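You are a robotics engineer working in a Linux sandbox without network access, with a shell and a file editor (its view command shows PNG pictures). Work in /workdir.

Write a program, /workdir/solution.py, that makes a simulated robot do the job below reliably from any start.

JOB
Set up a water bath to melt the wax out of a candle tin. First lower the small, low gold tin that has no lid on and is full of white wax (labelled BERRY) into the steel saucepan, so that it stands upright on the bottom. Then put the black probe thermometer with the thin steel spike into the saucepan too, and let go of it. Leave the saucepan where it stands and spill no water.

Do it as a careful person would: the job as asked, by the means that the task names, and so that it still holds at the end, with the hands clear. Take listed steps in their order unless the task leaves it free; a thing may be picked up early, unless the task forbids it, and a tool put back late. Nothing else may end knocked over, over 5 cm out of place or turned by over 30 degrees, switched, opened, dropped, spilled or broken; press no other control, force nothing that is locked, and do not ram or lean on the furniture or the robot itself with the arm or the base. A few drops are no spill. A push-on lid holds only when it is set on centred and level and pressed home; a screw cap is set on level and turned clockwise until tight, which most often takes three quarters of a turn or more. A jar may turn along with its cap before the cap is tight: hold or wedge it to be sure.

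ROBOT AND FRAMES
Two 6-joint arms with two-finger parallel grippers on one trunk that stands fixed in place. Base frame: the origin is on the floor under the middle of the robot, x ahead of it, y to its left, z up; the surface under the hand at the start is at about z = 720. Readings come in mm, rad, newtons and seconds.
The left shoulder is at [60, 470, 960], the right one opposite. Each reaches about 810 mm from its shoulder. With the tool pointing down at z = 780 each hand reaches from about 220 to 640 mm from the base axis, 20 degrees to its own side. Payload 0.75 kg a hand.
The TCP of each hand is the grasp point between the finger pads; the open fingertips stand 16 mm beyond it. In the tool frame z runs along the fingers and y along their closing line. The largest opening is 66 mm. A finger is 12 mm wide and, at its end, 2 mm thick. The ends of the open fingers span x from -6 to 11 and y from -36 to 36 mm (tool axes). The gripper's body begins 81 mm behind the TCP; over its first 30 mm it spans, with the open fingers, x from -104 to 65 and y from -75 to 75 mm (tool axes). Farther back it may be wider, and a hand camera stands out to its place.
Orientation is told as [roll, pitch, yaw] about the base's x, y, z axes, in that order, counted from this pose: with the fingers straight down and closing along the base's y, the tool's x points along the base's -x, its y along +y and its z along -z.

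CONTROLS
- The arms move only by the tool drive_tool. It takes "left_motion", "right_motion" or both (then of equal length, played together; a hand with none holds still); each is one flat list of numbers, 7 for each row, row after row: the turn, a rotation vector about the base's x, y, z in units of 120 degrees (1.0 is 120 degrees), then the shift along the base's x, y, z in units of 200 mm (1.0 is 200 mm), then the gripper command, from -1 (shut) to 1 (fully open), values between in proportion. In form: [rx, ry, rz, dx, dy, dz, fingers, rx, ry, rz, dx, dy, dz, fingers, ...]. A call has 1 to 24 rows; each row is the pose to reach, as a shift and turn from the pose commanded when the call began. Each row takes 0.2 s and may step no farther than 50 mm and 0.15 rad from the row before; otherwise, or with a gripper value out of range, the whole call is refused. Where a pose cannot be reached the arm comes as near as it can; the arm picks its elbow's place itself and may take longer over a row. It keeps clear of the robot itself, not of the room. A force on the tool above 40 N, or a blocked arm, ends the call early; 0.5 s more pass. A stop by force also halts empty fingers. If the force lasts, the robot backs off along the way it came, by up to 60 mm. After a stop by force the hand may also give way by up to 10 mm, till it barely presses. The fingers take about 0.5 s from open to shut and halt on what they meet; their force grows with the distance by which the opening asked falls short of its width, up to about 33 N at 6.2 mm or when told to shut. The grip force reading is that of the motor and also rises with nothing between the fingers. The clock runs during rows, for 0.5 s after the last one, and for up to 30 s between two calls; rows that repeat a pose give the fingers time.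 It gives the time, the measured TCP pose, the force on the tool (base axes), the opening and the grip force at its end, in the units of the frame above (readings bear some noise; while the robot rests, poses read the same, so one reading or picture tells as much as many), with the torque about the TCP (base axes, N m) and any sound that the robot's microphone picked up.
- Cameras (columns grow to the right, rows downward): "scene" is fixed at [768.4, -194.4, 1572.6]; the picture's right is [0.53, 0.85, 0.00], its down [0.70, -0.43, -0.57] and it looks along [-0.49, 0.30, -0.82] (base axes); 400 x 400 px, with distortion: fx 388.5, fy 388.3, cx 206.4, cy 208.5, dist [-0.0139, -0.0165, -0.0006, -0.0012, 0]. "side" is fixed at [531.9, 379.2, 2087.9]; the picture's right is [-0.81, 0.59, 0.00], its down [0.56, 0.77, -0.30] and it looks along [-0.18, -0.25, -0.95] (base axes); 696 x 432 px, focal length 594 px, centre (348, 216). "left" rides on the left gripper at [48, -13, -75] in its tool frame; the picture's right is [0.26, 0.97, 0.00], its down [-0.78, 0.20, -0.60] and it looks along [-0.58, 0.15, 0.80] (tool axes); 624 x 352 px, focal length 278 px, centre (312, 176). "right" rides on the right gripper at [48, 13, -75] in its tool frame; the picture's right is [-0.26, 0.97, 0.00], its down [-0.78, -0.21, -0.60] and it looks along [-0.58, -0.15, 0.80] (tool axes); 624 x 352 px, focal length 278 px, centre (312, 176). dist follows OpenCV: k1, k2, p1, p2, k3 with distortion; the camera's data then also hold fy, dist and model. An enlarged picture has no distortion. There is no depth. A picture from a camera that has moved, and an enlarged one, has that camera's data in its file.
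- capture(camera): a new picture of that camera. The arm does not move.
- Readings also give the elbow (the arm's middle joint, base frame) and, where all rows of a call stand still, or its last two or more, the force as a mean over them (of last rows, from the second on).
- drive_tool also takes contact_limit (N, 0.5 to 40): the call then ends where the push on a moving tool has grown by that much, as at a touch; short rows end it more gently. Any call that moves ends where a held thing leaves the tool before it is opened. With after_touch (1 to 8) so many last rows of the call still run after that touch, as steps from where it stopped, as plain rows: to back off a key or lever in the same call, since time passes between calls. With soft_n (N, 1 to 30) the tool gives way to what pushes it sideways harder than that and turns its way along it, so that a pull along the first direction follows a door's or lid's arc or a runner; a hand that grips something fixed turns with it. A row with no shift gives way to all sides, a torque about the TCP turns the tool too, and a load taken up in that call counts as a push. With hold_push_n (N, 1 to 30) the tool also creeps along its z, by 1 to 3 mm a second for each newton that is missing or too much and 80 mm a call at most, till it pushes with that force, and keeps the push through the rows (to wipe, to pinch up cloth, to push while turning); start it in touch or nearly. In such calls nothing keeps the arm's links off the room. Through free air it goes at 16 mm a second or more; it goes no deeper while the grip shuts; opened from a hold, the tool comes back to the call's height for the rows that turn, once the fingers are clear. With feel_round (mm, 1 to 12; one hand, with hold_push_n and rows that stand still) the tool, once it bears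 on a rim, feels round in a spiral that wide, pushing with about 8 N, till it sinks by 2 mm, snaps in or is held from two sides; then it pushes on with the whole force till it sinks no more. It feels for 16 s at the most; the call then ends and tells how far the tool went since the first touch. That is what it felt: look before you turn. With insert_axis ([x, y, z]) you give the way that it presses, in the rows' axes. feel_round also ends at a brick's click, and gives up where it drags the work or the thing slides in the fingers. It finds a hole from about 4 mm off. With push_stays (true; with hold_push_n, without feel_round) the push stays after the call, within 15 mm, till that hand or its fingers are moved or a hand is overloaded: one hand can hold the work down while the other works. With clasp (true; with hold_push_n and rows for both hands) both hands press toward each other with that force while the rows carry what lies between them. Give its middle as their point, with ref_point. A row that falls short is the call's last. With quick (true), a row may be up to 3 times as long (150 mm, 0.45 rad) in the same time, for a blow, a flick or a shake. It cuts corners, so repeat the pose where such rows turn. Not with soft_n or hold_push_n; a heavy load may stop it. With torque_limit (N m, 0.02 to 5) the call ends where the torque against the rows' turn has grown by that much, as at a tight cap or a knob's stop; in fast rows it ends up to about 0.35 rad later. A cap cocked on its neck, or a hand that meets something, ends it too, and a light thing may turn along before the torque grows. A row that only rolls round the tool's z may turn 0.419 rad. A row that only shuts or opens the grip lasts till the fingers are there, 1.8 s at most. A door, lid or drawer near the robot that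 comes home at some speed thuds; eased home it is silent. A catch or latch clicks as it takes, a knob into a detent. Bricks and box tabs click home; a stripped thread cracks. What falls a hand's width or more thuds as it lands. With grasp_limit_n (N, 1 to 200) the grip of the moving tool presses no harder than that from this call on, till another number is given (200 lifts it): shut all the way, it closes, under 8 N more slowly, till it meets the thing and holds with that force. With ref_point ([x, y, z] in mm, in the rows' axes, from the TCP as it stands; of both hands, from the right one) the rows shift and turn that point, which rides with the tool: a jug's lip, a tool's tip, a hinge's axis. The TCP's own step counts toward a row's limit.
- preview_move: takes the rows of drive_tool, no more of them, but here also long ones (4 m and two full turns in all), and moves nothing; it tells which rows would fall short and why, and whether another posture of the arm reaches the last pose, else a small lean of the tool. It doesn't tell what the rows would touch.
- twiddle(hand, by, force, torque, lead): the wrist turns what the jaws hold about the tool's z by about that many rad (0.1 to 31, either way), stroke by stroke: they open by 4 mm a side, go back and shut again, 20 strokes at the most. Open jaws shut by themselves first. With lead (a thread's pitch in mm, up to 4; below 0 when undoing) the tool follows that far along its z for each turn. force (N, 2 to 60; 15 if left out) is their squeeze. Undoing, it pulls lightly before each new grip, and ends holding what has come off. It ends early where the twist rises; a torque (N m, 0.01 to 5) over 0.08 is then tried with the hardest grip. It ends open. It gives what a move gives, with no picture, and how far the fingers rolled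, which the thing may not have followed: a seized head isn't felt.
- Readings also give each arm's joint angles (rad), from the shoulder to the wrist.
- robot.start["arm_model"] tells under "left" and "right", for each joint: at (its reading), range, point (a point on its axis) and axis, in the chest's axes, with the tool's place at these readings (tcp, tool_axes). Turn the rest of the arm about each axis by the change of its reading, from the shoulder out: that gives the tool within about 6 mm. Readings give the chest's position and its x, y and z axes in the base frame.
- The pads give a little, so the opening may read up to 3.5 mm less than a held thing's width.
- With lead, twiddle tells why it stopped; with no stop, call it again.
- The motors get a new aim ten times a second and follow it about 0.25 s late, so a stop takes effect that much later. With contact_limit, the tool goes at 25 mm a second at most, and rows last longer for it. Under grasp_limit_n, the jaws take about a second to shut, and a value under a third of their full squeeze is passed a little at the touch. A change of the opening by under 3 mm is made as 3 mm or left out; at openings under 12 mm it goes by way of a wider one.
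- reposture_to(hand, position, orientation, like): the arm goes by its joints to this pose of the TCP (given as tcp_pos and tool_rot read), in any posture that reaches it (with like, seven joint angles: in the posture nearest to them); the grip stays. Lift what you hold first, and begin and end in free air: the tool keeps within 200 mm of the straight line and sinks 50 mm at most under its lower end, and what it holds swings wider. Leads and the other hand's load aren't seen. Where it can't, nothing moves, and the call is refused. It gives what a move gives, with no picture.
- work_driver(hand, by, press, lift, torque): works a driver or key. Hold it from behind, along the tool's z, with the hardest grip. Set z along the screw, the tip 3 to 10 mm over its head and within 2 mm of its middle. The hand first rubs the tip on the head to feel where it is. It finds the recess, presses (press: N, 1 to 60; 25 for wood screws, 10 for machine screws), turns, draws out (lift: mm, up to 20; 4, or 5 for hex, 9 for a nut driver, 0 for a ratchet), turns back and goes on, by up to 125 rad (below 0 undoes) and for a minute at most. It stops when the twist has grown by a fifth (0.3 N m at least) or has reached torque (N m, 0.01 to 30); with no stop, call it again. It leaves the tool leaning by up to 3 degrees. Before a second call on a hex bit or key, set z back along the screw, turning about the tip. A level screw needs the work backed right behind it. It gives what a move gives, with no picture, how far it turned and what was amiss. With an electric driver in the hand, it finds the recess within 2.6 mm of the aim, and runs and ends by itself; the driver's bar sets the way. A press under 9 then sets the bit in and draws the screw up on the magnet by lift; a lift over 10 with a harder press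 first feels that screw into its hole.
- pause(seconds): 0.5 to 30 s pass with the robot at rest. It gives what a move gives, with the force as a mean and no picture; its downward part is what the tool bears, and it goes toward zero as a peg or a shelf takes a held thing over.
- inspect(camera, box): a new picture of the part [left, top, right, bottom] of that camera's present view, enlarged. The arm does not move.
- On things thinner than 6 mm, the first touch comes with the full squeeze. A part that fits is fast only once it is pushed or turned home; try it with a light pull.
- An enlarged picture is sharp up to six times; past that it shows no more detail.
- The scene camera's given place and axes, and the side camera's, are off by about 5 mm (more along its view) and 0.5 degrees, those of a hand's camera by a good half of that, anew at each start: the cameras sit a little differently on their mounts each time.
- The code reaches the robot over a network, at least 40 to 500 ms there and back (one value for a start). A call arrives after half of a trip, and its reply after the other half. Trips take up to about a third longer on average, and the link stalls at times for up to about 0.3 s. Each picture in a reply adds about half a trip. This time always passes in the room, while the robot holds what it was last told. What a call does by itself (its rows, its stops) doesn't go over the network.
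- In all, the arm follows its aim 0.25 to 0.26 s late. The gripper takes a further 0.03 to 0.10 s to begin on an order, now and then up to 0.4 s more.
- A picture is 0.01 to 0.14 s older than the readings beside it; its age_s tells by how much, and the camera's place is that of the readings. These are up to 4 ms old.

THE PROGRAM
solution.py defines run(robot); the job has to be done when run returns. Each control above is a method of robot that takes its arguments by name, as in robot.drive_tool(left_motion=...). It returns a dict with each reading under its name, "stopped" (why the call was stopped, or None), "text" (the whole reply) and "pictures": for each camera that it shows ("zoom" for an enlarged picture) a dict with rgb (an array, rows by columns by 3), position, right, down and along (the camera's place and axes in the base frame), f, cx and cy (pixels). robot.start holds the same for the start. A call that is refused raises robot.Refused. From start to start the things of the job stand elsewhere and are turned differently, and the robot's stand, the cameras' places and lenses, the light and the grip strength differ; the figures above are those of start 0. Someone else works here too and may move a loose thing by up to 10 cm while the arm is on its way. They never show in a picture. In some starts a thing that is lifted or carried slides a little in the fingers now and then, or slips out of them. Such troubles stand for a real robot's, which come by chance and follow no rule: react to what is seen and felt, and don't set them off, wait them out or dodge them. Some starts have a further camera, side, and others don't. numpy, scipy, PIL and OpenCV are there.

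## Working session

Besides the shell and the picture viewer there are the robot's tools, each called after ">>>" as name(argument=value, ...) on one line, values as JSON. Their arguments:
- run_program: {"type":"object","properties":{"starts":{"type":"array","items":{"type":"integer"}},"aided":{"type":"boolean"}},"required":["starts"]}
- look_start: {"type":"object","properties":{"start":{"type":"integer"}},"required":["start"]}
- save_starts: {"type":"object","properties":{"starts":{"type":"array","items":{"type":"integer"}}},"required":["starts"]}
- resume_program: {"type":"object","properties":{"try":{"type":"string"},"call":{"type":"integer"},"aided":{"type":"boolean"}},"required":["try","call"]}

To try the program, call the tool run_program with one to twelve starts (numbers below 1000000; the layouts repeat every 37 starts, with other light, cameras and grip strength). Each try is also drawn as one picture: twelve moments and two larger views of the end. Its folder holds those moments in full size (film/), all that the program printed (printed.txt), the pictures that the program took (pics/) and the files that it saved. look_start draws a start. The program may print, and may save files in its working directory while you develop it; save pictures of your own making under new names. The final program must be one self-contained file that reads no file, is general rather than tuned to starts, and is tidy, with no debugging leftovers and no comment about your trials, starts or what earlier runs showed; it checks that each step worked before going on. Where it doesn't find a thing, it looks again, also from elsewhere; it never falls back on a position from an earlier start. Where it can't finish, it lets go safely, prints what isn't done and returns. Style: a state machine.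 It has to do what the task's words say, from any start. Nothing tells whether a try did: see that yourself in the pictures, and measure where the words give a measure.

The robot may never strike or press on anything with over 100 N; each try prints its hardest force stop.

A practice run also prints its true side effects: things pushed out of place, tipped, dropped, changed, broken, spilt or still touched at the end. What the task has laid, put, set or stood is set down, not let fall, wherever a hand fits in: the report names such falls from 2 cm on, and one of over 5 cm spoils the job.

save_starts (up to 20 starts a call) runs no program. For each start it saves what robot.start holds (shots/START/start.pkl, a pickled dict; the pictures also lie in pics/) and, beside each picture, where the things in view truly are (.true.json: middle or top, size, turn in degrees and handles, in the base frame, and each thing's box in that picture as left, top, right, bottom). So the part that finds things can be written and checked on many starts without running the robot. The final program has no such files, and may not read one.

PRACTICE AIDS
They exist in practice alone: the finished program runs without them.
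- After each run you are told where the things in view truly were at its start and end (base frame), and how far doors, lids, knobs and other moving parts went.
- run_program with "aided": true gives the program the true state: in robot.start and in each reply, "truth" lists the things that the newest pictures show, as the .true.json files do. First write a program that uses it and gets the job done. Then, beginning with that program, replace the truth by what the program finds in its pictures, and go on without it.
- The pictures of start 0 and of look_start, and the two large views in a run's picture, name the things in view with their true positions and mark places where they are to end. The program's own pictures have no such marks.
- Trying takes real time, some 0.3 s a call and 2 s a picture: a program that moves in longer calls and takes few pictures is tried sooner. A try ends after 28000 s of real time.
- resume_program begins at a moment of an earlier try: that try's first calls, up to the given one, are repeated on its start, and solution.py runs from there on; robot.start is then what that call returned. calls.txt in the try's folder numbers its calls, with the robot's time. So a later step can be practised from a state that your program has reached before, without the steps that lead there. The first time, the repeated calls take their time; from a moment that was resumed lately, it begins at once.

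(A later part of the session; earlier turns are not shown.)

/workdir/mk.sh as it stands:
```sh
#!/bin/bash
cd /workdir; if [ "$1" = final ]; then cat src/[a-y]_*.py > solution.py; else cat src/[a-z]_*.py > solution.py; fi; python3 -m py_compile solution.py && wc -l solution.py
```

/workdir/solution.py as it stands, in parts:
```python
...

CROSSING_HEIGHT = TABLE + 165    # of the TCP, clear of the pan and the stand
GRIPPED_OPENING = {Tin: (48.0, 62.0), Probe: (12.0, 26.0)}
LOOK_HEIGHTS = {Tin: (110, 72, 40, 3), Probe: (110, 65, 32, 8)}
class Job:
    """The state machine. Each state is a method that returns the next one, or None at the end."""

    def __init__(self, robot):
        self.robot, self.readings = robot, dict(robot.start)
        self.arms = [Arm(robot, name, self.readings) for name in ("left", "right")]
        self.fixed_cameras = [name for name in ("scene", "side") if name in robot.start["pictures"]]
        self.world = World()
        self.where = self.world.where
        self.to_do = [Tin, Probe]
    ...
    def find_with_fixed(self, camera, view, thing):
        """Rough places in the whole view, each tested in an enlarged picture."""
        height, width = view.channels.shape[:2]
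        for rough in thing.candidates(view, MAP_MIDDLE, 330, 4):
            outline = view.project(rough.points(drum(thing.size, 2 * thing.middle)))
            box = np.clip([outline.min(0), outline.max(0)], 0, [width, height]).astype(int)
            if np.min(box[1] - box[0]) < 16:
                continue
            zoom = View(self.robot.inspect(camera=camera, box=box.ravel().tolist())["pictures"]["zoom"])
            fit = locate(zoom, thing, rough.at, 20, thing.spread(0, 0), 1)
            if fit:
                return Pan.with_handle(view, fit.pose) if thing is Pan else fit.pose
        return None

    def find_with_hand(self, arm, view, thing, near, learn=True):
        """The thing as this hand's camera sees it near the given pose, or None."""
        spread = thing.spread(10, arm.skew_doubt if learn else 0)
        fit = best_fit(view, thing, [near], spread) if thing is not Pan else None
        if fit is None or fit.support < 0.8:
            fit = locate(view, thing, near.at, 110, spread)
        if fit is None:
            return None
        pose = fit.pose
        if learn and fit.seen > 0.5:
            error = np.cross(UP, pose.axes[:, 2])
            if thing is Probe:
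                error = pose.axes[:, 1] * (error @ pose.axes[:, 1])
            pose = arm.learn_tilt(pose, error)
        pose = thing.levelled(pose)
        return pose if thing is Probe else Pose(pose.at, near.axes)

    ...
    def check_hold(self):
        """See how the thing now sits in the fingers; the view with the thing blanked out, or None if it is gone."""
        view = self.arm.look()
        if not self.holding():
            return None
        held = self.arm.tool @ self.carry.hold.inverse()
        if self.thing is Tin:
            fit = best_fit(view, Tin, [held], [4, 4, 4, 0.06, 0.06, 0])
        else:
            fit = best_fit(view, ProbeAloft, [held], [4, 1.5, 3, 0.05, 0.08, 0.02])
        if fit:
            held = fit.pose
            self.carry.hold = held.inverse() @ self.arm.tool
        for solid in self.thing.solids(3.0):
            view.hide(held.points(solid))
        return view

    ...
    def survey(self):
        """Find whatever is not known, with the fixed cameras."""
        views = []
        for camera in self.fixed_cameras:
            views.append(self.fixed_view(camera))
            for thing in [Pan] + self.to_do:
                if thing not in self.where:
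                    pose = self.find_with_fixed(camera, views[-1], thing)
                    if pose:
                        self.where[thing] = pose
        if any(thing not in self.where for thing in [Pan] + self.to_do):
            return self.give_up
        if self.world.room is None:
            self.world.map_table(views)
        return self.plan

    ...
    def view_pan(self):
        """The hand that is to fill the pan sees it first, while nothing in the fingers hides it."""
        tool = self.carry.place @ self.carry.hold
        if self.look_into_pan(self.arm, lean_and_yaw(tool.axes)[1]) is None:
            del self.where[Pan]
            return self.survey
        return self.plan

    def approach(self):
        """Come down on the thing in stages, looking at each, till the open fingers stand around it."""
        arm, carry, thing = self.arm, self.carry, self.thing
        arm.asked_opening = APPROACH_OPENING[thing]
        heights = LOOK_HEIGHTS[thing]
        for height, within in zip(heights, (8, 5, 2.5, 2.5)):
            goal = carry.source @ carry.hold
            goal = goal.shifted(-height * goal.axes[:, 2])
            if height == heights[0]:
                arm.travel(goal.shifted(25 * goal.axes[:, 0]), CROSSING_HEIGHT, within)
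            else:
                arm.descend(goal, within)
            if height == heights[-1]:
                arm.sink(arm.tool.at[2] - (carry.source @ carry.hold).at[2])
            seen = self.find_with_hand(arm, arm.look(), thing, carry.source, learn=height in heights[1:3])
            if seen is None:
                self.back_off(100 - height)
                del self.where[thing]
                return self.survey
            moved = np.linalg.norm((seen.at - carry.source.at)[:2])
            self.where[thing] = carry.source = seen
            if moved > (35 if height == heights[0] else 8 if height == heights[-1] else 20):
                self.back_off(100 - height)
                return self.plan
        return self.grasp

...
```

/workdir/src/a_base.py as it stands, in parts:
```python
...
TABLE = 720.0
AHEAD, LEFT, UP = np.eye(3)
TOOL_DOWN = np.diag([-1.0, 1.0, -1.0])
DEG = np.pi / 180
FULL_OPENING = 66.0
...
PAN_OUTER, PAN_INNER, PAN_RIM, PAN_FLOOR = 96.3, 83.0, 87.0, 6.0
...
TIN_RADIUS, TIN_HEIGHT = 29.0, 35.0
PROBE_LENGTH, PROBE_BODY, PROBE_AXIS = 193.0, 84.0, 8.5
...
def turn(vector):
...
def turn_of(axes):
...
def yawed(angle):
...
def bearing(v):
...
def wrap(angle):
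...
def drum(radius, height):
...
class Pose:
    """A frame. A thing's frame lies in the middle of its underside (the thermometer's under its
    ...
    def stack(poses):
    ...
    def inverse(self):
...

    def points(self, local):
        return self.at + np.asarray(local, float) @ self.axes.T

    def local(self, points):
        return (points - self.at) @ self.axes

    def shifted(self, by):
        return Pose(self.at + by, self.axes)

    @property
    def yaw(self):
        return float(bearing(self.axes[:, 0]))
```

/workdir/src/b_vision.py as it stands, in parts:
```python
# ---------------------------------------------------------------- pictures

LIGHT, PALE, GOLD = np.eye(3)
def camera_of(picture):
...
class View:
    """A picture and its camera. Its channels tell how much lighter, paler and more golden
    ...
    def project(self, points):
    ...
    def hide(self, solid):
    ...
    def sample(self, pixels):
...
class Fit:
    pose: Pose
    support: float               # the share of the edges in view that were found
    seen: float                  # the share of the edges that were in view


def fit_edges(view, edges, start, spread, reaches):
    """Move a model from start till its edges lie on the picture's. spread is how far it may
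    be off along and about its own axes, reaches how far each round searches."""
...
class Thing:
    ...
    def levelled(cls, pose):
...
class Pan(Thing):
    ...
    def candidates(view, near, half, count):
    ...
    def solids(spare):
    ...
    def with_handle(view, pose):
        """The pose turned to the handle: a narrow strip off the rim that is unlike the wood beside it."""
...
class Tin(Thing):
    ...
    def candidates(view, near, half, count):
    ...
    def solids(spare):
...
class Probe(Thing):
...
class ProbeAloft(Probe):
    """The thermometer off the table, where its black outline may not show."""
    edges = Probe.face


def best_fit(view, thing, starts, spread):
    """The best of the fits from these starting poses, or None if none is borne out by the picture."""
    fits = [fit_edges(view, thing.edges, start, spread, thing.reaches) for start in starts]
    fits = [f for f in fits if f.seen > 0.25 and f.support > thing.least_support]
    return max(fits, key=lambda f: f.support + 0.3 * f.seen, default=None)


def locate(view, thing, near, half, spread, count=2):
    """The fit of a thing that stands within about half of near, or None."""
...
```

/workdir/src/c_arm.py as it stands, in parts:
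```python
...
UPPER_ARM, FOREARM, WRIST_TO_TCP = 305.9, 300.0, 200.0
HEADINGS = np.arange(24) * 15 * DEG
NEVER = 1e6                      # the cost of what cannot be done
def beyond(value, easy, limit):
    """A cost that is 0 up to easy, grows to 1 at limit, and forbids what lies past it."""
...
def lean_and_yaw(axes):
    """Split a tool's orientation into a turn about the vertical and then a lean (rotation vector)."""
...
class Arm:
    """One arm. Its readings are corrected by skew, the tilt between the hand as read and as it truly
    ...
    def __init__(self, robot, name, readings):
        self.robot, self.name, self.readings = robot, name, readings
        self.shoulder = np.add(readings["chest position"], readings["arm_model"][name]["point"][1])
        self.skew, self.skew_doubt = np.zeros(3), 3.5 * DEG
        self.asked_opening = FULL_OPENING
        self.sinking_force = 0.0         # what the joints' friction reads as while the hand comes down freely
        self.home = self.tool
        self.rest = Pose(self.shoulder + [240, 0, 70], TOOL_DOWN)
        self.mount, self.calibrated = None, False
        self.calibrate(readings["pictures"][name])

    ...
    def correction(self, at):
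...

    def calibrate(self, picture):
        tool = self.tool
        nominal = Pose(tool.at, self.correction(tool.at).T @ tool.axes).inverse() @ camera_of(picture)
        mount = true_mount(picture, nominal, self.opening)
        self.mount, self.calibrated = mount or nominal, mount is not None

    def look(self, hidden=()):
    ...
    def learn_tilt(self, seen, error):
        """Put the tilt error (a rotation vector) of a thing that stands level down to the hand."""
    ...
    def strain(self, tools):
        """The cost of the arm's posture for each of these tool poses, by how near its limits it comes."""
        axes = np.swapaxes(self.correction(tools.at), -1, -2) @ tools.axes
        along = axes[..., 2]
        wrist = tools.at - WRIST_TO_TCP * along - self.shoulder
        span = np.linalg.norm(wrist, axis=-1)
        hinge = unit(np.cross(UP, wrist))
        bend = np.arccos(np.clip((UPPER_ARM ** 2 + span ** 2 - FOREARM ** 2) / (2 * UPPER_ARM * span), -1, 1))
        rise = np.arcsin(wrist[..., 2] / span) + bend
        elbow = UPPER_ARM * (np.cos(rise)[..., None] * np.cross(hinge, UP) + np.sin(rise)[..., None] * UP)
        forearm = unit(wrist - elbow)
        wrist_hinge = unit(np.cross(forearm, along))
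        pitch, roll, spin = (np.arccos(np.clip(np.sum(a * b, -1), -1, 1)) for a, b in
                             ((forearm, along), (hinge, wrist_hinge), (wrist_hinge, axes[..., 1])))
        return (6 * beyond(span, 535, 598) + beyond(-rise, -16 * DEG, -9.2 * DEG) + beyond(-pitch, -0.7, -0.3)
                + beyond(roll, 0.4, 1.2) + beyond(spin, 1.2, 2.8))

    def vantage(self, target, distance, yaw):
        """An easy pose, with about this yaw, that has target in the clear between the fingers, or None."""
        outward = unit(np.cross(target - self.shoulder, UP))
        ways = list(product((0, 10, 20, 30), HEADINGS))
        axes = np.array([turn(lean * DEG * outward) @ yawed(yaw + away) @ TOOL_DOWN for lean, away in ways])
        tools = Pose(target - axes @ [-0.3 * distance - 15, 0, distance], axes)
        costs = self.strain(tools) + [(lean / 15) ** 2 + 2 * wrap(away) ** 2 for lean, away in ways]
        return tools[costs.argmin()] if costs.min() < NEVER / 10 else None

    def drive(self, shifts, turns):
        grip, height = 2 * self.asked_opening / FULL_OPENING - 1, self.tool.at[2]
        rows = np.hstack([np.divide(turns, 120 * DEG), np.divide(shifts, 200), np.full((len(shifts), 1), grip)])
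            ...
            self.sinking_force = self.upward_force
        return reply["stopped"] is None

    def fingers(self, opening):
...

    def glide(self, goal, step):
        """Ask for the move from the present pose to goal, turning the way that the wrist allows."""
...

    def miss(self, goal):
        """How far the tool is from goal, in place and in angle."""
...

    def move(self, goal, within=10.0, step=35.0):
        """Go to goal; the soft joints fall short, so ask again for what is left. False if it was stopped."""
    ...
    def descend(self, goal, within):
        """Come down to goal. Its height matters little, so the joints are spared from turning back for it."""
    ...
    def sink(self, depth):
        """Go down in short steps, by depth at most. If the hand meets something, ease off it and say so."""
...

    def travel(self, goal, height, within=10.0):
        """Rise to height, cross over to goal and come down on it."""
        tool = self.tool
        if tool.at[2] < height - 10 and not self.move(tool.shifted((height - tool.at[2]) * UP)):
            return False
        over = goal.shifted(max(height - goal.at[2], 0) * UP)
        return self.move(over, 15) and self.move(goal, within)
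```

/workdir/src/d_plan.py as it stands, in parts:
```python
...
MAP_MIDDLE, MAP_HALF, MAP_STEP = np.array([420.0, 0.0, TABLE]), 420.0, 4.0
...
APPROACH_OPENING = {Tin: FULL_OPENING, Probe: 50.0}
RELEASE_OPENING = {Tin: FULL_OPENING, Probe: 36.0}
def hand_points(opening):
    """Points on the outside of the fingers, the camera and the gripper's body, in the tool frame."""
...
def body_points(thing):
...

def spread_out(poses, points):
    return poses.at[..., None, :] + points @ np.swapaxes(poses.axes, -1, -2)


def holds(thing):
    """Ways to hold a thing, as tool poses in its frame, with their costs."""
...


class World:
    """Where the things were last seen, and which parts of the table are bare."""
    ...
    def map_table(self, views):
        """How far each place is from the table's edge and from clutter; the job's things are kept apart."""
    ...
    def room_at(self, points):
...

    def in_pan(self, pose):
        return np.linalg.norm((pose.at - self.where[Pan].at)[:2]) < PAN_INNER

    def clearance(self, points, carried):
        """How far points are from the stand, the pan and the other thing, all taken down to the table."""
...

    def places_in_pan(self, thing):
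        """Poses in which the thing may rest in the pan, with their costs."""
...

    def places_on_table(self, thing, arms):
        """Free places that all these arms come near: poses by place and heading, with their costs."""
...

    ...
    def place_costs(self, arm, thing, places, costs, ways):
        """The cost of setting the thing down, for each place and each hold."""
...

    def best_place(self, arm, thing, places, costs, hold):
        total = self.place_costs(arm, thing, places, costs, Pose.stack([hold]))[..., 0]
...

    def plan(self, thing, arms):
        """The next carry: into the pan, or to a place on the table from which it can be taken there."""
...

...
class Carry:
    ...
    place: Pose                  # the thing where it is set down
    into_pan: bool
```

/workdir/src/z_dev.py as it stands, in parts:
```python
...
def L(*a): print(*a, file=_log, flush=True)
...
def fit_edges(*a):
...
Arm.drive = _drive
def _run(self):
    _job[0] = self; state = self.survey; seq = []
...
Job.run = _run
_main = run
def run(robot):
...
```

View /workdir/v/a.png

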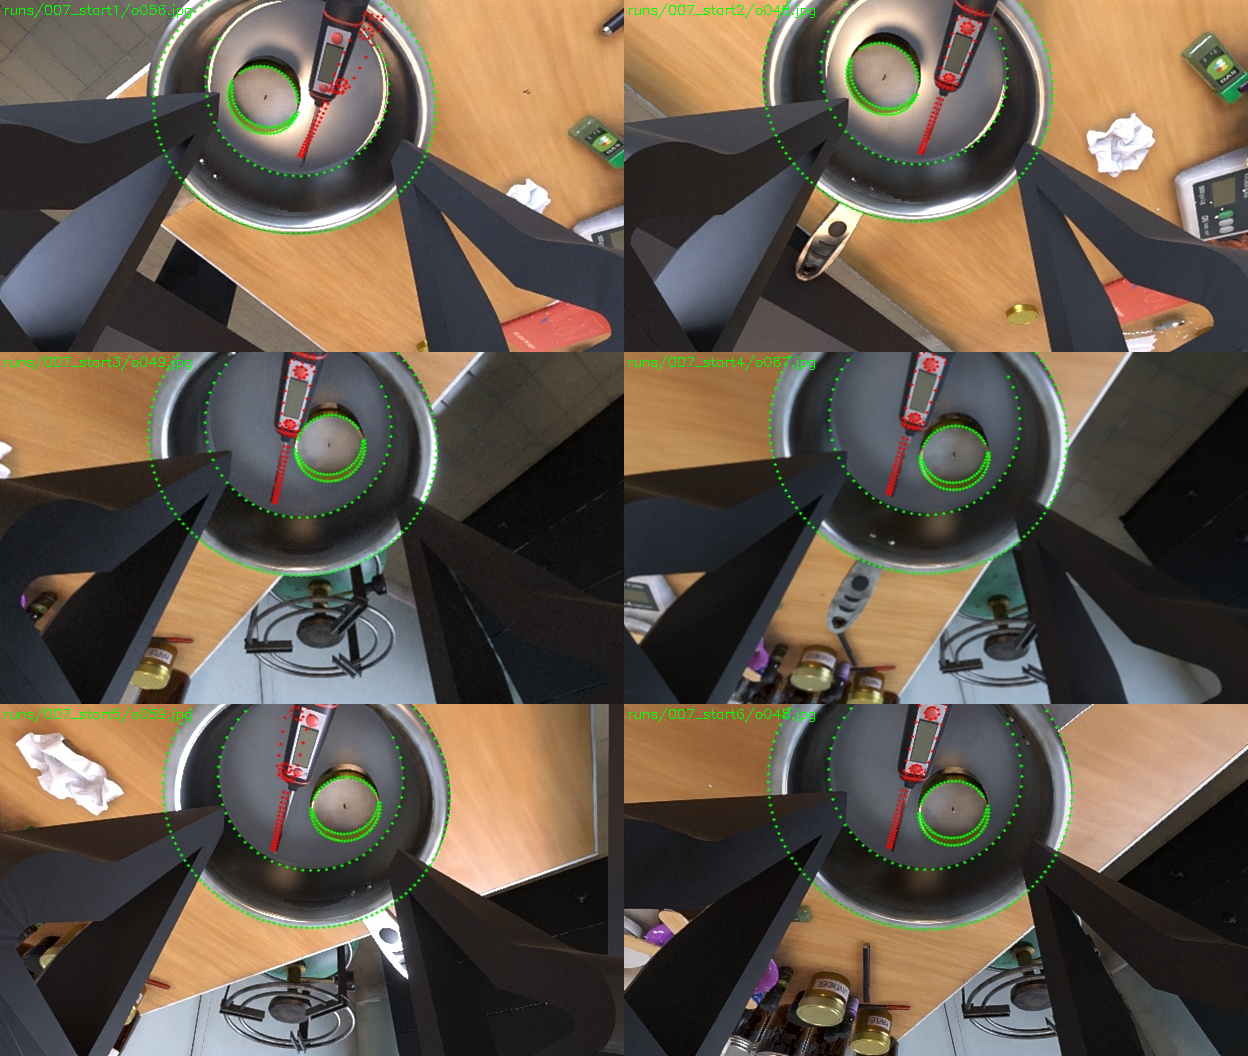

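```bash
cd /workdir && cp -r src src_v1 && python3 - <<'EOF'
import re
def sub(path, old, new):
    s=open(path).read(); assert s.count(old)==1,(path,old,s.count(old)); open(path,'w').write(s.replace(old,new))
A,B,C,D='src/a_base.py','src/b_vision.py','src/c_arm.py','src/d_plan.py'
sub(A,'AHEAD, LEFT, UP = np.eye(3)','AHEAD, ACROSS, UP = np.eye(3)')
sub(A,'''    def points(self, local):
        return self.at + np.asarray(local, float) @ self.axes.T
''','''    def points(self, local):
        local = np.asarray(local, float)
        if self.at.ndim > 1:
            return self.at[..., None, :] + local @ np.swapaxes(self.axes, -1, -2)
        return self.at + local @ self.axes.T
''')
sub(A,'''    @property
    def yaw(self):''','''    def raised_to(self, height):
        return self.shifted(max(height - self.at[2], 0) * UP)

    @property
    def yaw(self):''')
sub(B,'''    seen: float                  # the share of the edges that were in view
''','''    seen: float                  # the share of the edges that were in view

    def merit(self):
        return self.support + 0.3 * self.seen
''')
sub(B,"key=lambda f: f.support + 0.3 * f.seen, default","key=Fit.merit, default")
sub(B,'''    """The thermometer off the table, where its black outline may not show."""
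    edges = Probe.face
''','''    """The thermometer off the table, where its black outline and its spike may not show."""
    edges, least_support = Probe.face, 0.45

    @staticmethod
    def likeliest(view, poses, count):
        """Of many poses, those whose rings and buttons fall on the reddest pixels."""
        marks = Probe.REAR + [[11.7, 0, 8.3], [20.6, 0, 9], [58, 0, 9], [68.2, 0, 8.3]]
        red = np.nan_to_num(-view.sample(view.project(poses.points(marks))) @ GOLD)
        return [poses[k] for k in np.argsort(-red.clip(0, 0.3).sum(1))[:count]]
''')
# arm
sub(C,'''        self.home = self.tool
''','''        self.stops = 0
''')
sub(C,'''target - axes @ [-0.3 * distance - 15, 0, distance]''','''target - axes @ [-0.3 * distance - 30, 0, distance]''')
sub(C,'''        return reply["stopped"] is None
''','''        self.stops += reply["stopped"] is not None
        return reply["stopped"] is None
''')
s=open(C).read()
i=s.index('    def glide('); j=s.index('    def miss(')
s=s[:i]+'''    def path(self, start, goal, step):
        """Poses from start to goal, at most step apart, turning the way that the wrist allows."""
        ends = []
        for pose in (start, goal):
            lean, yaw = lean_and_yaw(pose.axes)
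            azimuth = bearing(pose.at - self.shoulder)
            ends.append(np.concatenate([pose.at, lean, [azimuth + wrap(yaw - azimuth)]]))
        way = ends[1] - ends[0]
        count = int(max(np.linalg.norm(way[:3]) / step, (np.linalg.norm(way[3:6]) + abs(way[6])) / 0.12)) + 1
        rows = np.linspace(ends[0], ends[1], count + 1)
        return Pose(rows[:, :3], turn(rows[:, 3:6]) @ yawed(rows[:, 6]) @ TOOL_DOWN)

    def glide(self, goal, step):
        """Ask for the move from the present pose to goal."""
        path = self.path(self.as_read(self.tool), self.as_read(goal), step)
        for first in range(0, len(path.at) - 1, 22):
            rows = path[first + 1:first + 23]
            if not self.drive(rows.at - path.at[first], turn_of(rows.axes @ path.axes[first].T)):
                return False
        return True

'''+s[j:]
i=s.index('    def travel(')
s=s[:i]+'''    def travel(self, goal, height, within=10.0):
        """Rise to height, cross over to goal and come down on it. False if it was stopped."""
        return (self.move(self.tool.raised_to(height)) and self.move(goal.raised_to(height), 15)
                and self.move(goal, within))

    def back_off(self, distance):
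        tool = self.tool
        self.move(tool.shifted(-distance * tool.axes[:, 2]), step=15)

    def park(self):
        """Go to the side, out of the way of the other arm and of the cameras. False if already there."""
        if self.miss(self.rest)[0] < 40:
            return False
        self.travel(self.rest, CROSSING_HEIGHT, 30)
        return True


'''
s=s.replace('''    def calibrate(self, picture):
        tool = self.tool
        nominal = Pose(tool.at, self.correction(tool.at).T @ tool.axes).inverse() @ camera_of(picture)
''','''    def as_read(self, tool):
        return Pose(tool.at, np.swapaxes(self.correction(tool.at), -1, -2) @ tool.axes)

    def calibrate(self, picture):
        nominal = self.as_read(self.tool).inverse() @ camera_of(picture)
''')
s=s.replace("axes = np.swapaxes(self.correction(tools.at), -1, -2) @ tools.axes\n        along","axes = self.as_read(tools).axes\n        along")
s=s.replace("HEADINGS = np","CROSSING_HEIGHT = TABLE + 165    # of the TCP, clear of the pan and the stand\nHEADINGS = np")
open(C,'w').write(s)
# plan
s=open(D).read()
i=s.index('def spread_out('); j=s.index('def holds(')
s=s[:i]+'''def leaning_poses(pan, offsets, headings, gaps):
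    """Poses of the thermometer with its body on the rim and its tip on the bottom, a gap short of the
    wall, on a line that passes the pan's axis by an offset. They are ordered by offset, heading and gap."""
    off, yaw, gap = np.array(list(product(offsets, headings, gaps)), float).T
    ahead, behind = np.sqrt((PAN_INNER - gap) ** 2 - off ** 2), np.sqrt((PAN_INNER + 4) ** 2 - off ** 2)
    tip, drop = np.stack([ahead, off, np.full_like(off, PAN_FLOOR + 2)], -1), PAN_RIM - PAN_FLOOR - 2
    slope = np.arctan2(drop, ahead + behind) + np.arcsin(PROBE_AXIS / np.hypot(drop, ahead + behind))
    axes = turn(slope[:, None] * ACROSS)
    return Pose(pan.at, yawed(yaw)) @ Pose(tip - axes @ Probe.TIP, axes)


'''.replace(" They are ordered by offset, heading and gap.","")+s[j:]
s=re.sub(r'spread_out\((tools\[open_\]|poses|tools), ',r'\1.points(',s)
i=s.index('    def places_in_pan('); j=s.index('    def places_on_table(')
s=s[:i]+'''    def crossing_height(self, arm, goal, thing, hold):
        """The lowest height at which the hand and its load get to goal well clear of everything."""
        load = hold.local(body_points(thing))
        for height in np.arange(TABLE + 60, CROSSING_HEIGHT, 15):
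            path = arm.path(arm.tool.raised_to(height), goal.raised_to(height), 12)
            points = path.points(np.vstack([load, hand_points(arm.opening)]))
            gap = min(self.clearance(points, thing).min(), points[..., 2].min() - TABLE - 10)
            if gap > 18 and self.room_at(path.points(load)).min() > 10:
                return height
        return CROSSING_HEIGHT

    def places_in_pan(self, thing):
        """Poses in which the thing may rest in the pan, with their costs."""
        pan = self.where[Pan]
        if thing is Tin:
            off, side, yaw = np.array(list(product((12, 18, 24), HEADINGS[::2], HEADINGS))).T
            spots = pan.at + off[:, None] * (yawed(side) @ AHEAD) + PAN_FLOOR * UP
            return Pose(spots, yawed(yaw)), (24 - off) / 8
        poses = leaning_poses(pan, range(-40, 41, 8), HEADINGS, [9])
        line = poses.points(np.linspace(Probe.REAR, Probe.TIP, 40))[..., :2]
        off, to_tin = (np.linalg.norm(line - other.at[:2], axis=-1).min(-1) for other in (pan, self.where[Tin]))
        to_handle = np.linalg.norm(line[:, 0] - pan.points(PAN_OUTER * AHEAD)[:2], axis=-1)
        return poses, (off / 32) ** 2 + 2 * beyond(TIN_RADIUS - to_tin, -18, -5) + beyond(-to_handle, -60, -30)

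'''+s[j:]
i=s.index('    def best_place('); j=s.index('    def plan(')
s=s[:i]+'''    def best_place_in_pan(self, arm, thing, hold):
        """The best place for a thing that is in the hand, sparing needless turns; None if there is none."""
        places, costs = self.places_in_pan(thing)
        turning = np.linalg.norm(turn_of(places.axes @ hold.axes @ arm.tool.axes.T), axis=-1)
        total = self.place_costs(arm, thing, places, costs + 0.2 * turning, Pose.stack([hold]))[:, 0]
        return places[total.argmin()] if total.min() < NEVER / 10 else None

'''+s[j:]
s=s.replace('''    def in_pan(self, pose):
        return np.linalg.norm((pose.at - self.where[Pan].at)[:2]) < PAN_INNER
''','''    def from_pan(self, point):
        return np.linalg.norm((point - self.where[Pan].at)[:2])

    def shift_pan(self, pose):
        """Note the pan's new place; what stands in it goes along. Gives the shift."""
        shift = pose.at - self.where[Pan].at
        for thing in [thing for thing, known in self.where.items() if self.from_pan(known.at) < PAN_INNER]:
            self.where[thing] = self.where[thing].shifted(shift)
        return shift
''')
s=s.replace("    into_pan: bool\n","    into_pan: bool\n    tries: int = 0\n")
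open(D,'w').write(s)
EOF
cat > src/e_job.py <<'EOF'
# ---------------------------------------------------------------- the job

GRIPPED_OPENING = {Tin: (48.0, 62.0), Probe: (12.0, 26.0)}
LOOK_HEIGHTS = {Tin: (110, 72, 40, 3), Probe: (110, 65, 32, 8)}
LOOKOUTS = [np.array([x, side * y, TABLE]) for side in (-1, 1) for x, y in ((330, 330), (510, 330), (510, 110), (330, 110))]
MOST_PLANS, MOST_STOPS, MOST_SWEEPS = 30, 6, 2


class Job:
    """The state machine. Each state is a method that returns the next one, or None at the end."""

    def __init__(self, robot):
        self.robot, self.readings = robot, dict(robot.start)
        self.arms = [Arm(robot, name, self.readings) for name in ("left", "right")]
        self.fixed_cameras = [name for name in ("scene", "side") if name in robot.start["pictures"]]
        self.world = World()
        self.where = self.world.where
        self.to_do = [Tin, Probe]
        self.carry = None
        self.pan_seen_by = None
        self.plans = self.sweeps = 0

    @property
    def thing(self):
        return self.to_do[0]

    @property
    def arm(self):
        return self.carry.arm

    @property
    def missing(self):
        return [thing for thing in [Pan] + self.to_do if thing not in self.where]

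    def run(self):
        state = self.survey
        while state:
            try:
                state = state()
            except self.robot.Refused as refusal:
                print("Refused:", refusal)
                state = self.report if state == self.give_up else self.give_up

    # ---- seeing

    def fixed_view(self, camera):
        reply = self.robot.capture(camera=camera)
        self.readings.update(reply)
        return View(reply["pictures"][camera], hidden=[solid for arm in self.arms for solid in arm.solids()])

    def find_with_fixed(self, camera, view, thing):
        """Rough places in the whole view, each tested in an enlarged picture."""
        height, width = view.channels.shape[:2]
        for rough in thing.candidates(view, MAP_MIDDLE, 330, 4):
            outline = view.project(rough.points(drum(thing.size, 2 * thing.middle)))
            box = np.clip([outline.min(0), outline.max(0)], 0, [width, height]).astype(int)
            if np.min(box[1] - box[0]) < 16:
                continue
            zoom = View(self.robot.inspect(camera=camera, box=box.ravel().tolist())["pictures"]["zoom"])
            fit = locate(zoom, thing, rough.at, 20, thing.spread(0, 0), 1)
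            if fit:
                return Pan.with_handle(view, fit.pose) if thing is Pan else fit.pose
        return None

    def find_with_hand(self, arm, view, thing, near, learn=True):
        """The thing as this hand's camera sees it near the given pose, or None."""
        spread = thing.spread(10, arm.skew_doubt if learn else 0)
        fit = best_fit(view, thing, [near], spread)
        if fit is None or fit.support < 0.85:
            fit = max(filter(None, [fit, locate(view, thing, near.at, 110, spread)]), key=Fit.merit, default=None)
        if fit is None:
            return None
        pose = fit.pose
        if learn and fit.seen > 0.5:
            error = np.cross(UP, pose.axes[:, 2])
            if thing is Probe:
                error = pose.axes[:, 1] * (error @ pose.axes[:, 1])
            pose = arm.learn_tilt(pose, error)
        pose = thing.levelled(pose)
        return pose if thing is Probe else Pose(pose.at, near.axes)

    def look_down(self, arm, target, distance, away=0.0):
        """Bring this hand's camera over target, turned by about away; its view, or None."""
        goal = arm.vantage(target, distance, lean_and_yaw(arm.tool.axes)[1] + away)
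        if goal is None:
            return None
        self.make_way(arm)
        arm.asked_opening = FULL_OPENING
        return arm.look() if arm.travel(goal, CROSSING_HEIGHT, 6) else None

    def look_into_pan(self, arm, away=0.0):
        """Look at the pan from above and note its place; the view, or None if it doesn't show the pan."""
        view = self.look_down(arm, self.where[Pan].at + PAN_RIM * UP, 100, away)
        pose = view and self.find_with_hand(arm, view, Pan, self.where[Pan])
        if pose is None:
            return None
        self.world.shift_pan(pose)
        self.pan_seen_by = arm
        return arm.refreshed(view)

    def seen_in_pan(self, view, thing):
        """The pose of the tin if it stands on the pan's bottom, or of the thermometer if it leans in it."""
        pan = self.where[Pan]
        if thing is Tin:
            fit = locate(view, Tin, pan.at + PAN_FLOOR * UP, 60, Tin.spread(5, 0.03), 3)
            if fit and abs(fit.pose.at[2] - pan.at[2] - PAN_FLOOR) < 10 and fit.pose.axes[2, 2] > np.cos(8 * DEG):
                return Tin.levelled(fit.pose) if self.world.from_pan(fit.pose.at) < PAN_INNER else None
            return None
        poses = leaning_poses(pan, range(-63, 64, 3), np.arange(180) * 2 * DEG, (2, 8, 14))
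        fit = best_fit(view, ProbeAloft, ProbeAloft.likeliest(view, poses, 8), [6, 6, 4, 0.3, 0.05, 0.08])
        if fit:
            tip = fit.pose.points(Probe.TIP)
            return fit.pose if self.world.from_pan(tip) < PAN_OUTER and tip[2] < pan.at[2] + PAN_RIM / 2 else None
        return None

    def find_in_pan(self, things):
        """Look for these things in the pan, from other sides too if need be; True if all are there."""
        arms = sorted(self.arms, key=lambda arm: self.world.from_pan(arm.shoulder))
        for away in (0.0, 1.0, -2.0):
            view = self.look_into_pan(arms[0], away)
            for thing in things if view else ():
                pose = self.seen_in_pan(view, thing)
                if pose:
                    self.where[thing] = pose
                    things = [other for other in things if other is not thing]
            if not things:
                return True
        return False

    def holding(self):
        low, high = GRIPPED_OPENING[self.thing]
        return self.arm.asked_opening == 0 and low < self.arm.opening < high

    def check_hold(self):
        """See how the thing now sits in the fingers; the view with the thing blanked out, or None if it is gone."""
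        view = self.arm.look()
        if not self.holding():
            return None
        held = self.arm.tool @ self.carry.hold.inverse()
        if self.thing is Tin:
            fit = best_fit(view, Tin, [held], [4, 4, 4, 0.06, 0.06, 0])
        else:
            fit = best_fit(view, ProbeAloft, [held], [4, 1.5, 3, 0.05, 0.08, 0.02])
        if fit:
            held = fit.pose
            self.carry.hold = held.inverse() @ self.arm.tool
        for solid in self.thing.solids(3.0):
            view.hide(held.points(solid))
        return view

    # ---- moving

    def make_way(self, arm):
        for other in self.arms:
            if other is not arm:
                other.park()

    def let_go(self):
        self.where[self.thing] = self.arm.tool @ self.carry.hold.inverse()
        self.arm.fingers(RELEASE_OPENING[self.thing])
        self.arm.back_off(70)

    # ---- states

    def survey(self):
        """Find whatever is not known, with the fixed cameras."""
        views = []
        for camera in self.fixed_cameras:
            views.append(self.fixed_view(camera))
            for thing in self.missing:
                pose = self.find_with_fixed(camera, views[-1], thing)
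                if pose:
                    self.where[thing] = pose
        if self.missing:
            return self.search
        if self.world.room is None:
            self.world.map_table(views)
        return self.plan

    def search(self):
        """Clear the fixed cameras' view; if that was done, go over the table with the hands' cameras."""
        if any([arm.park() for arm in self.arms]) and sum(arm.stops for arm in self.arms) < MOST_STOPS:
            return self.survey
        self.sweeps += 1
        if self.sweeps > MOST_SWEEPS:
            return self.give_up
        for target in LOOKOUTS:
            arm = min(self.arms, key=lambda arm: np.linalg.norm(target - arm.shoulder))
            view = self.look_down(arm, target, 165)
            for thing in self.missing if view else ():
                fit = locate(view, thing, target, 170, thing.spread(10, arm.skew_doubt), 3)
                if fit:
                    pose = thing.levelled(fit.pose)
                    self.where[thing] = Pan.with_handle(view, pose) if thing is Pan else pose
            if not self.missing:
                return self.survey
        return self.recover if self.missing == [self.thing] else self.search

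    def plan(self):
        """Choose the next carry: which arm, which hold and which place."""
        self.plans += 1
        if self.plans > MOST_PLANS or sum(arm.stops for arm in self.arms) >= MOST_STOPS:
            return self.give_up
        if self.missing:
            return self.survey
        carry = self.world.plan(self.thing, self.arms)
        if carry is None:
            if self.world.from_pan(self.where[self.thing].at) < PAN_INNER:
                return self.check_pan
            del self.where[self.thing]
            return self.search
        self.carry = carry
        self.make_way(carry.arm)
        return self.view_pan if carry.into_pan and self.pan_seen_by is not carry.arm else self.approach

    def view_pan(self):
        """The hand that is to fill the pan sees it first, while nothing in the fingers hides it."""
        if self.look_into_pan(self.arm) is None and self.look_into_pan(self.arm, 1.0) is None:
            del self.where[Pan]
        return self.plan

    def approach(self):
        """Come down on the thing in stages, looking at each, till the open fingers stand around it."""
        arm, carry, thing = self.arm, self.carry, self.thing
        arm.asked_opening = APPROACH_OPENING[thing]
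        for stage, (within, leeway) in enumerate(((8, 35), (5, 20), (2.5, 20), (2.5, 8))):
            height, grip = LOOK_HEIGHTS[thing][stage], carry.source @ carry.hold
            goal = grip.shifted(-height * grip.axes[:, 2])
            if stage == 0:
                arrived = arm.travel(goal.shifted(25 * goal.axes[:, 0]), CROSSING_HEIGHT, within)
            else:
                arrived = arm.descend(goal, within)
            if arrived and stage == 3:
                arm.sink(arm.tool.at[2] - grip.at[2])
            seen = self.find_with_hand(arm, arm.look(), thing, carry.source, learn=stage in (1, 2))
            if seen is None:
                del self.where[thing]
                break
            moved = np.linalg.norm((seen.at - carry.source.at)[:2])
            self.where[thing] = carry.source = seen
            if moved > leeway or not arrived:
                break
        else:
            return self.grasp
        arm.back_off(max(100 - height, 0))
        return self.plan

    def grasp(self):
        """Shut the fingers, which centres the thing between them, and lift it a little."""
        arm, carry = self.arm, self.carry
        arm.fingers(0.0)
        if self.holding():
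            hold = carry.source.inverse() @ arm.tool
            carry.hold = hold.shifted(-hold.axes[:, 1] * ((hold.at - carry.hold.at) @ hold.axes[:, 1]))
            arm.move(arm.tool.shifted(35 * UP), step=15)
            if self.check_hold():
                return self.bring
        return self.lost

    def bring(self):
        """Carry the thing to just above its place, as low as is safe, and check hold and pan from there."""
        arm, carry, thing = self.arm, self.carry, self.thing
        carry.tries += 1
        if carry.into_pan:
            carry.place = self.world.best_place_in_pan(arm, thing, carry.hold)
        else:
            carry.place = Pose(np.append(carry.place.at[:2], carry.source.at[2]), carry.place.axes)
        if carry.place is None or carry.tries > 3:
            return self.put_back
        goal = (carry.place @ carry.hold).shifted((PAN_RIM + 15 if carry.into_pan else 35) * UP)
        arrived = arm.travel(goal, self.world.crossing_height(arm, goal, thing, carry.hold), 8)
        view = self.check_hold()
        if view is None:
            return self.lost
        if not arrived:
            return self.bring
        if carry.into_pan:
            pan = self.find_with_hand(arm, view, Pan, self.where[Pan])
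            if pan is None:
                del self.where[Pan]
                self.pan_seen_by = None
                return self.put_back
            shift = self.world.shift_pan(pan)
            carry.place = carry.place.shifted(shift)
            if np.linalg.norm(shift) > 25:
                return self.bring
        return self.set_down

    def set_down(self):
        """Lower the thing, making up for any slide in the fingers, till it is felt to rest."""
        arm, carry = self.arm, self.carry
        for _ in range(3):
            goal = carry.place @ carry.hold
            arrived = arm.descend(goal.shifted(10 * UP), 2.5)
            if self.check_hold() is None:
                return self.lost
            held = arm.tool @ carry.hold.inverse()
            outline = body_points(self.thing)
            astray = held.points(outline) - carry.place.points(outline)
            if not arrived or np.abs(astray - astray[:, 2].mean() * UP).max() < 7:
                break
        touched = arrived and arm.sink(arm.tool.at[2] - (carry.place @ carry.hold).at[2] + 18)
        if not self.holding():
            return self.lost
        if touched:
            return self.release
        arm.move(arm.tool.raised_to(CROSSING_HEIGHT + 20))
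        return self.bring

    def release(self):
        self.let_go()
        if self.carry.into_pan:
            return self.check_pan
        arm, thing = self.arm, self.thing
        seen = self.find_with_hand(arm, arm.look(), thing, thing.levelled(self.where.pop(thing)), learn=False)
        if seen:
            self.where[thing] = seen
        return self.plan

    def put_back(self):
        """Set the thing down where it was taken, to begin afresh."""
        arm, carry = self.arm, self.carry
        arm.travel((carry.source @ carry.hold).shifted(12 * UP), CROSSING_HEIGHT + 20, 4)
        if not self.holding():
            return self.lost
        arm.sink(30)
        self.let_go()
        self.where[self.thing] = carry.source
        return self.plan

    def lost(self):
        """The fingers are empty: the thing has slipped out, or was missed."""
        arm = self.arm
        arm.fingers(APPROACH_OPENING[self.thing])
        arm.move(arm.tool.raised_to(CROSSING_HEIGHT))
        del self.where[self.thing]
        if Pan in self.where and self.world.from_pan(arm.tool.at) < PAN_OUTER + 15:
            return self.recover
        arm.park()
        return self.survey

    def recover(self):
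        """See whether the thing has fallen into the pan; the tin is then taken up again and set down properly."""
        if self.find_in_pan([self.thing]):
            return self.plan if self.thing is Tin else self.check_pan
        return self.search

    def check_pan(self):
        """A step counts as done only when the pan is seen to hold all that it should by now."""
        if self.find_in_pan([Tin] if self.thing is Tin else [Tin, Probe]):
            self.to_do.pop(0)
            return self.plan if self.to_do else self.finish
        del self.where[self.thing]
        return self.search

    def give_up(self):
        if self.carry and self.holding():
            self.put_back()
        return self.finish

    def finish(self):
        for arm in self.arms:
            arm.park()
        return self.report

    def report(self):
        if self.to_do:
            print("Not done: not seen to be in the saucepan:", ", ".join(thing.name for thing in self.to_do))
        else:
            print("Done: the tin stands in the saucepan and the thermometer leans in it.")


def run(robot):
    Job(robot).run()


EOF
```

```text
(no output)
```

```bash
cd /workdir && python3 - <<'EOF'
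def sub(path, old, new):
    s=open(path).read(); assert s.count(old)==1,(path,old,s.count(old)); open(path,'w').write(s.replace(old,new))
def between(path,a,b,new):
    s=open(path).read(); i=s.index(a); j=s.index(b,i); open(path,'w').write(s[:i]+new+s[j:])
E='src/e_job.py'
sub(E,"MOST_PLANS, MOST_STOPS, MOST_SWEEPS = 30, 6, 2","MOST_STEPS, MOST_STOPS, MOST_SWEEPS = 150, 7, 2")
sub(E,"self.plans = self.sweeps = 0","self.sweeps = 0")
between(E,"    def run(self):","    # ---- seeing",'''    def run(self):
        state, steps = self.survey, 0
        try:
            while state and steps < MOST_STEPS and sum(arm.stops for arm in self.arms) < MOST_STOPS:
                state, steps = state(), steps + 1
        except self.robot.Refused as refusal:
            print("A call was refused:", refusal)
        self.finish()

    def finish(self):
        """Set down whatever is held, clear the hands and tell how things stand."""
        if self.to_do and self.carry and self.holding():
            self.put_back()
        for arm in self.arms:
            arm.park()
        if self.to_do:
            print("Not done: not seen to be in the saucepan:", ", ".join(thing.name for thing in self.to_do))
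        else:
            print("Done: the tin stands in the saucepan and the thermometer leans in it.")

''')
sub(E,'''            pose = arm.learn_tilt(pose, error)
''','''            pose = arm.learn_tilt(pose, error)
            view.camera = arm.tool @ arm.mount
''')
between(E,"    def look_into_pan(","    def seen_in_pan(","")
between(E,"    def find_in_pan(","    def holding(",'''    def look_into_pan(self, arm, things):
        """Note the places of the pan and of these things in it, looking from other sides too if need be.
        Gives what was not seen."""
        unseen = [Pan] + things
        for away in (0.0, 1.0, -2.0):
            view = self.look_down(arm, self.where[Pan].at + PAN_RIM * UP, 100, away)
            pan = view and self.find_with_hand(arm, view, Pan, self.where[Pan])
            if pan:
                self.world.shift_pan(pan)
                self.pan_seen_by = arm
                poses = {thing: self.seen_in_pan(view, thing) for thing in unseen if thing is not Pan}
                self.where.update({thing: pose for thing, pose in poses.items() if pose})
                unseen = [thing for thing, pose in poses.items() if not pose]
            if not unseen:
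                break
        return unseen

    def forget(self, things):
        for thing in things:
            self.where.pop(thing, None)
            if thing is Pan:
                self.pan_seen_by = None

''')
sub(E,''' and sum(arm.stops for arm in self.arms) < MOST_STOPS:
            return self.survey''',''':
            return self.survey''')
sub(E,'''MOST_SWEEPS:
            return self.give_up''','''MOST_SWEEPS:
            return None''')
sub(E,'''            arm = min(self.arms, key=lambda arm: np.linalg.norm(target - arm.shoulder))
''','''            arm = self.nearest_arm(target)
''')
sub(E,'''    def make_way(self, arm):''','''    def nearest_arm(self, point):
        return min(self.arms, key=lambda arm: np.linalg.norm(point - arm.shoulder))

    def make_way(self, arm):''')
between(E,"        self.plans += 1","        if self.missing:","")
sub(E,'''            del self.where[self.thing]
            return self.search
        self.carry = carry
''','''            self.forget([self.thing])
            return self.search
        self.carry, self.sweeps = carry, 0
''')
between(E,"        if self.look_into_pan(self.arm) is None","        return self.plan",'''        if Pan in self.look_into_pan(self.arm, [] if self.thing is Tin else [Tin]):
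            self.forget([Pan])
''')
sub(E,'''                del self.where[thing]
                break''','''                self.forget([thing])
                break''')
sub(E,'''                del self.where[Pan]
                self.pan_seen_by = None
''','''                self.forget([Pan])
''')
sub(E,'''        del self.where[self.thing]
        if Pan in self.where and''','''        self.forget([self.thing])
        if Pan in self.where and''')
between(E,"    def recover(self):","def run(robot)",'''    def recover(self):
        """See whether the thing has fallen into the pan; the tin is then taken up again and set down properly."""
        unseen = self.look_into_pan(self.nearest_arm(self.where[Pan].at), [self.thing])
        self.forget(unseen)
        if unseen:
            return self.search
        return self.plan if self.thing is Tin else self.check_pan

    def check_pan(self):
        """A step counts as done only when the pan is seen to hold all that it should by now."""
        expected = [Tin] if self.thing is Tin else [Tin, Probe]
        unseen = self.look_into_pan(self.pan_seen_by or self.nearest_arm(self.where[Pan].at), expected)
        if self.thing in unseen:
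            self.forget({Pan, self.thing} & set(unseen))
            return self.search
        if self.thing is Probe:
            self.to_do = unseen
            return None
        self.to_do.remove(Tin)
        return self.plan


''')
Z='src/z_dev.py'
between(Z,"def _run(self):","_main = run",'''_seq = []
def _wrap(name):
    f = getattr(Job, name)
    def g(self):
        c = self.carry; _seq.append(name)
        L("== %s t%.0f" % (name, self.readings["t"]), *([c.arm.name, self.to_do and self.thing.name, "cost %.1f" % c.cost, "src", c.source.at, "hold", c.hold.at, turn_of(c.hold.axes @ TOOL_DOWN) / DEG] + (["place", c.place.at, "%.0f" % (c.place.yaw / DEG)] if c.place else []) + ["skew", c.arm.skew / DEG] if c else []))
        r = f(self)
        if name == "finish":
            odd = [s for s in _seq if s not in ("survey", "plan", "view_pan", "approach", "grasp", "bring", "set_down", "release", "check_pan", "finish")]
            print("t%.0f" % self.readings["t"], "surveys", _seq.count("survey"), "approaches", _seq.count("approach"), "grasps", _seq.count("grasp"), *odd)
        return r
    setattr(Job, name, g)
for _name in "survey search plan view_pan approach grasp bring set_down release put_back lost recover check_pan finish".split(): _wrap(_name)
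''')
EOF
./mk.sh; python3 -m pyflakes solution.py 2>/dev/null | head
cat > u12.py <<'EOF'
from devlib import *
import sys
class J(Job):
    def __init__(s): s.world=World(); s.where=s.world.where
for d in sorted(glob.glob('runs/%s_start*'%sys.argv[1])):
    D=pickle.load(open(d+'/views.pkl','rb'))
    n=[c for c in D['calls'] if c[1]=='Pan'][-1]
    pic,at,ax,hid=D['views'][n[0]-1]
    v=View(pic,Pose(at,ax),hid); j=J(); j.where[Pan]=Pan.levelled(Pose(*n[4]))
    t=time.time()
    poses=leaning_poses(j.where[Pan], range(-63, 64, 3), np.arange(180) * 2 * DEG, (2, 8, 14))
    st=ProbeAloft.likeliest(v,poses,8)
    fits=[fit_edges(v,ProbeAloft.edges,s,[6, 6, 4, 0.3, 0.05, 0.08],ProbeAloft.reaches) for s in st]
    p=j.seen_in_pan(v,Probe); q=j.seen_in_pan(v,Tin)
    print(d,[round(f.support,2) for f in fits],p and (p.at,p.points(Probe.TIP)-j.where[Pan].at),q and q.at,round(time.time()-t,1))
EOF
python3 u12.py 007; python3 mont.py v/a.png 2 1.0 runs/007_start5/o045.jpg runs/007_start5/o046.jpg
```

```text
1333 solution.py
runs/007_start1 [np.float64(0.62), np.float64(0.62), np.float64(0.64), np.float64(0.62), np.float64(0.62), np.float64(0.62), np.float64(0.62), np.float64(0.61)] (array([489.8, 294. , 790.2]), array([-40.9, -60.7,  10.2])) [429.9 286.9 726.4] 0.2
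runs/007_start2 [np.float64(0.59), np.float64(0.55), np.float64(0.59), np.float64(0.56), np.float64(0.57), np.float64(0.56), np.float64(0.55), np.float64(0.56)] (array([438.5, 163.7, 787.8]), array([-38.1, -64.9,   5.3])) [379.1 168.8 721.9] 0.2
runs/007_start3 [np.float64(0.53), np.float64(0.55), np.float64(0.55), np.float64(0.53), np.float64(0.54), np.float64(0.58), np.float64(0.55), np.float64(0.54)] (array([374.7, 309.1, 787.7]), array([74.7, 11.4,  6.2])) [399.3 352.3 723.9] 0.2
runs/007_start4 [np.float64(0.54), np.float64(0.54), np.float64(0.54), np.float64(0.54), np.float64(0.54), np.float64(0.54), np.float64(0.54), np.float64(0.54)] (array([348.9, 117.8, 787.8]), array([ 72.8, -19.3,   4.3])) [395.3 160.4 721.8] 0.2
runs/007_start5 [np.float64(0.57), np.float64(0.56), np.float64(0.67), np.float64(0.59), np.float64(0.68), np.float64(0.58), np.float64(0.57), np.float64(0.68)] (array([344.3, 119.7, 787.9]), array([60.8, 40.7,  4.8])) [343.2 181.1 725.1] 0.2
runs/007_start6 [np.float64(0.6), np.float64(0.6), np.float64(0.6), np.float64(0.65), np.float64(0.6), np.float64(0.59), np.float64(0.61), np.float64(0.61)] (array([364.8,  83.2, 785.8]), array([74.5,  7.2,  3.3])) [401.5 132.6 723.1] 0.2
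```

View /workdir/v/a.png

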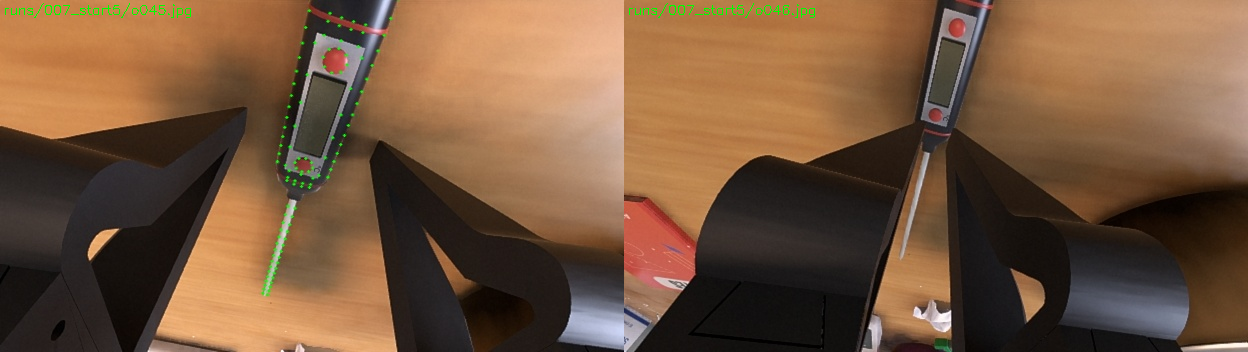

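```bash
cd /workdir && sed -i "s/n=\[c for c in D\['calls'\] if c\[1\]=='Pan'\]\[-1\]/n=[c for c in D['calls'] if c[1]=='Pan'][int(sys.argv[2])]/; s/\[round(f.support,2) for f in fits\]/np.array([f.support*100 for f in fits]).astype(int)/" u12.py && python3 u12.py 007 2; python3 u12.py 007 0
```

```text
runs/007_start1 [ 6 11  2  4  4  4  5  4] None None 0.2
runs/007_start2 [16 14 16 17  8 19 16 13] None None 0.2
runs/007_start3 [ 3 10 12  8  3  5  8  9] None None 0.2
runs/007_start4 [11 12 11 11  8 12 10  8] None None 0.2
runs/007_start5 [9 6 5 8 6 9 8 9] None None 0.2
runs/007_start6 [16  3 18 11  3 16  4  7] None None 0.3
runs/007_start1 [2 2 0 7 8 2 2 0] None None 0.3
runs/007_start2 [1 1 5 3 1 0 1 1] None None 0.2
runs/007_start3 [ 3  8  3  3 11  3  3  3] None None 0.2
runs/007_start4 [0 1 0 0 2 1 4 4] None None 0.2
runs/007_start5 [4 3 1 2 2 2 1 0] None None 0.2
runs/007_start6 [7 1 2 1 2 2 1 1] None None 0.2
```

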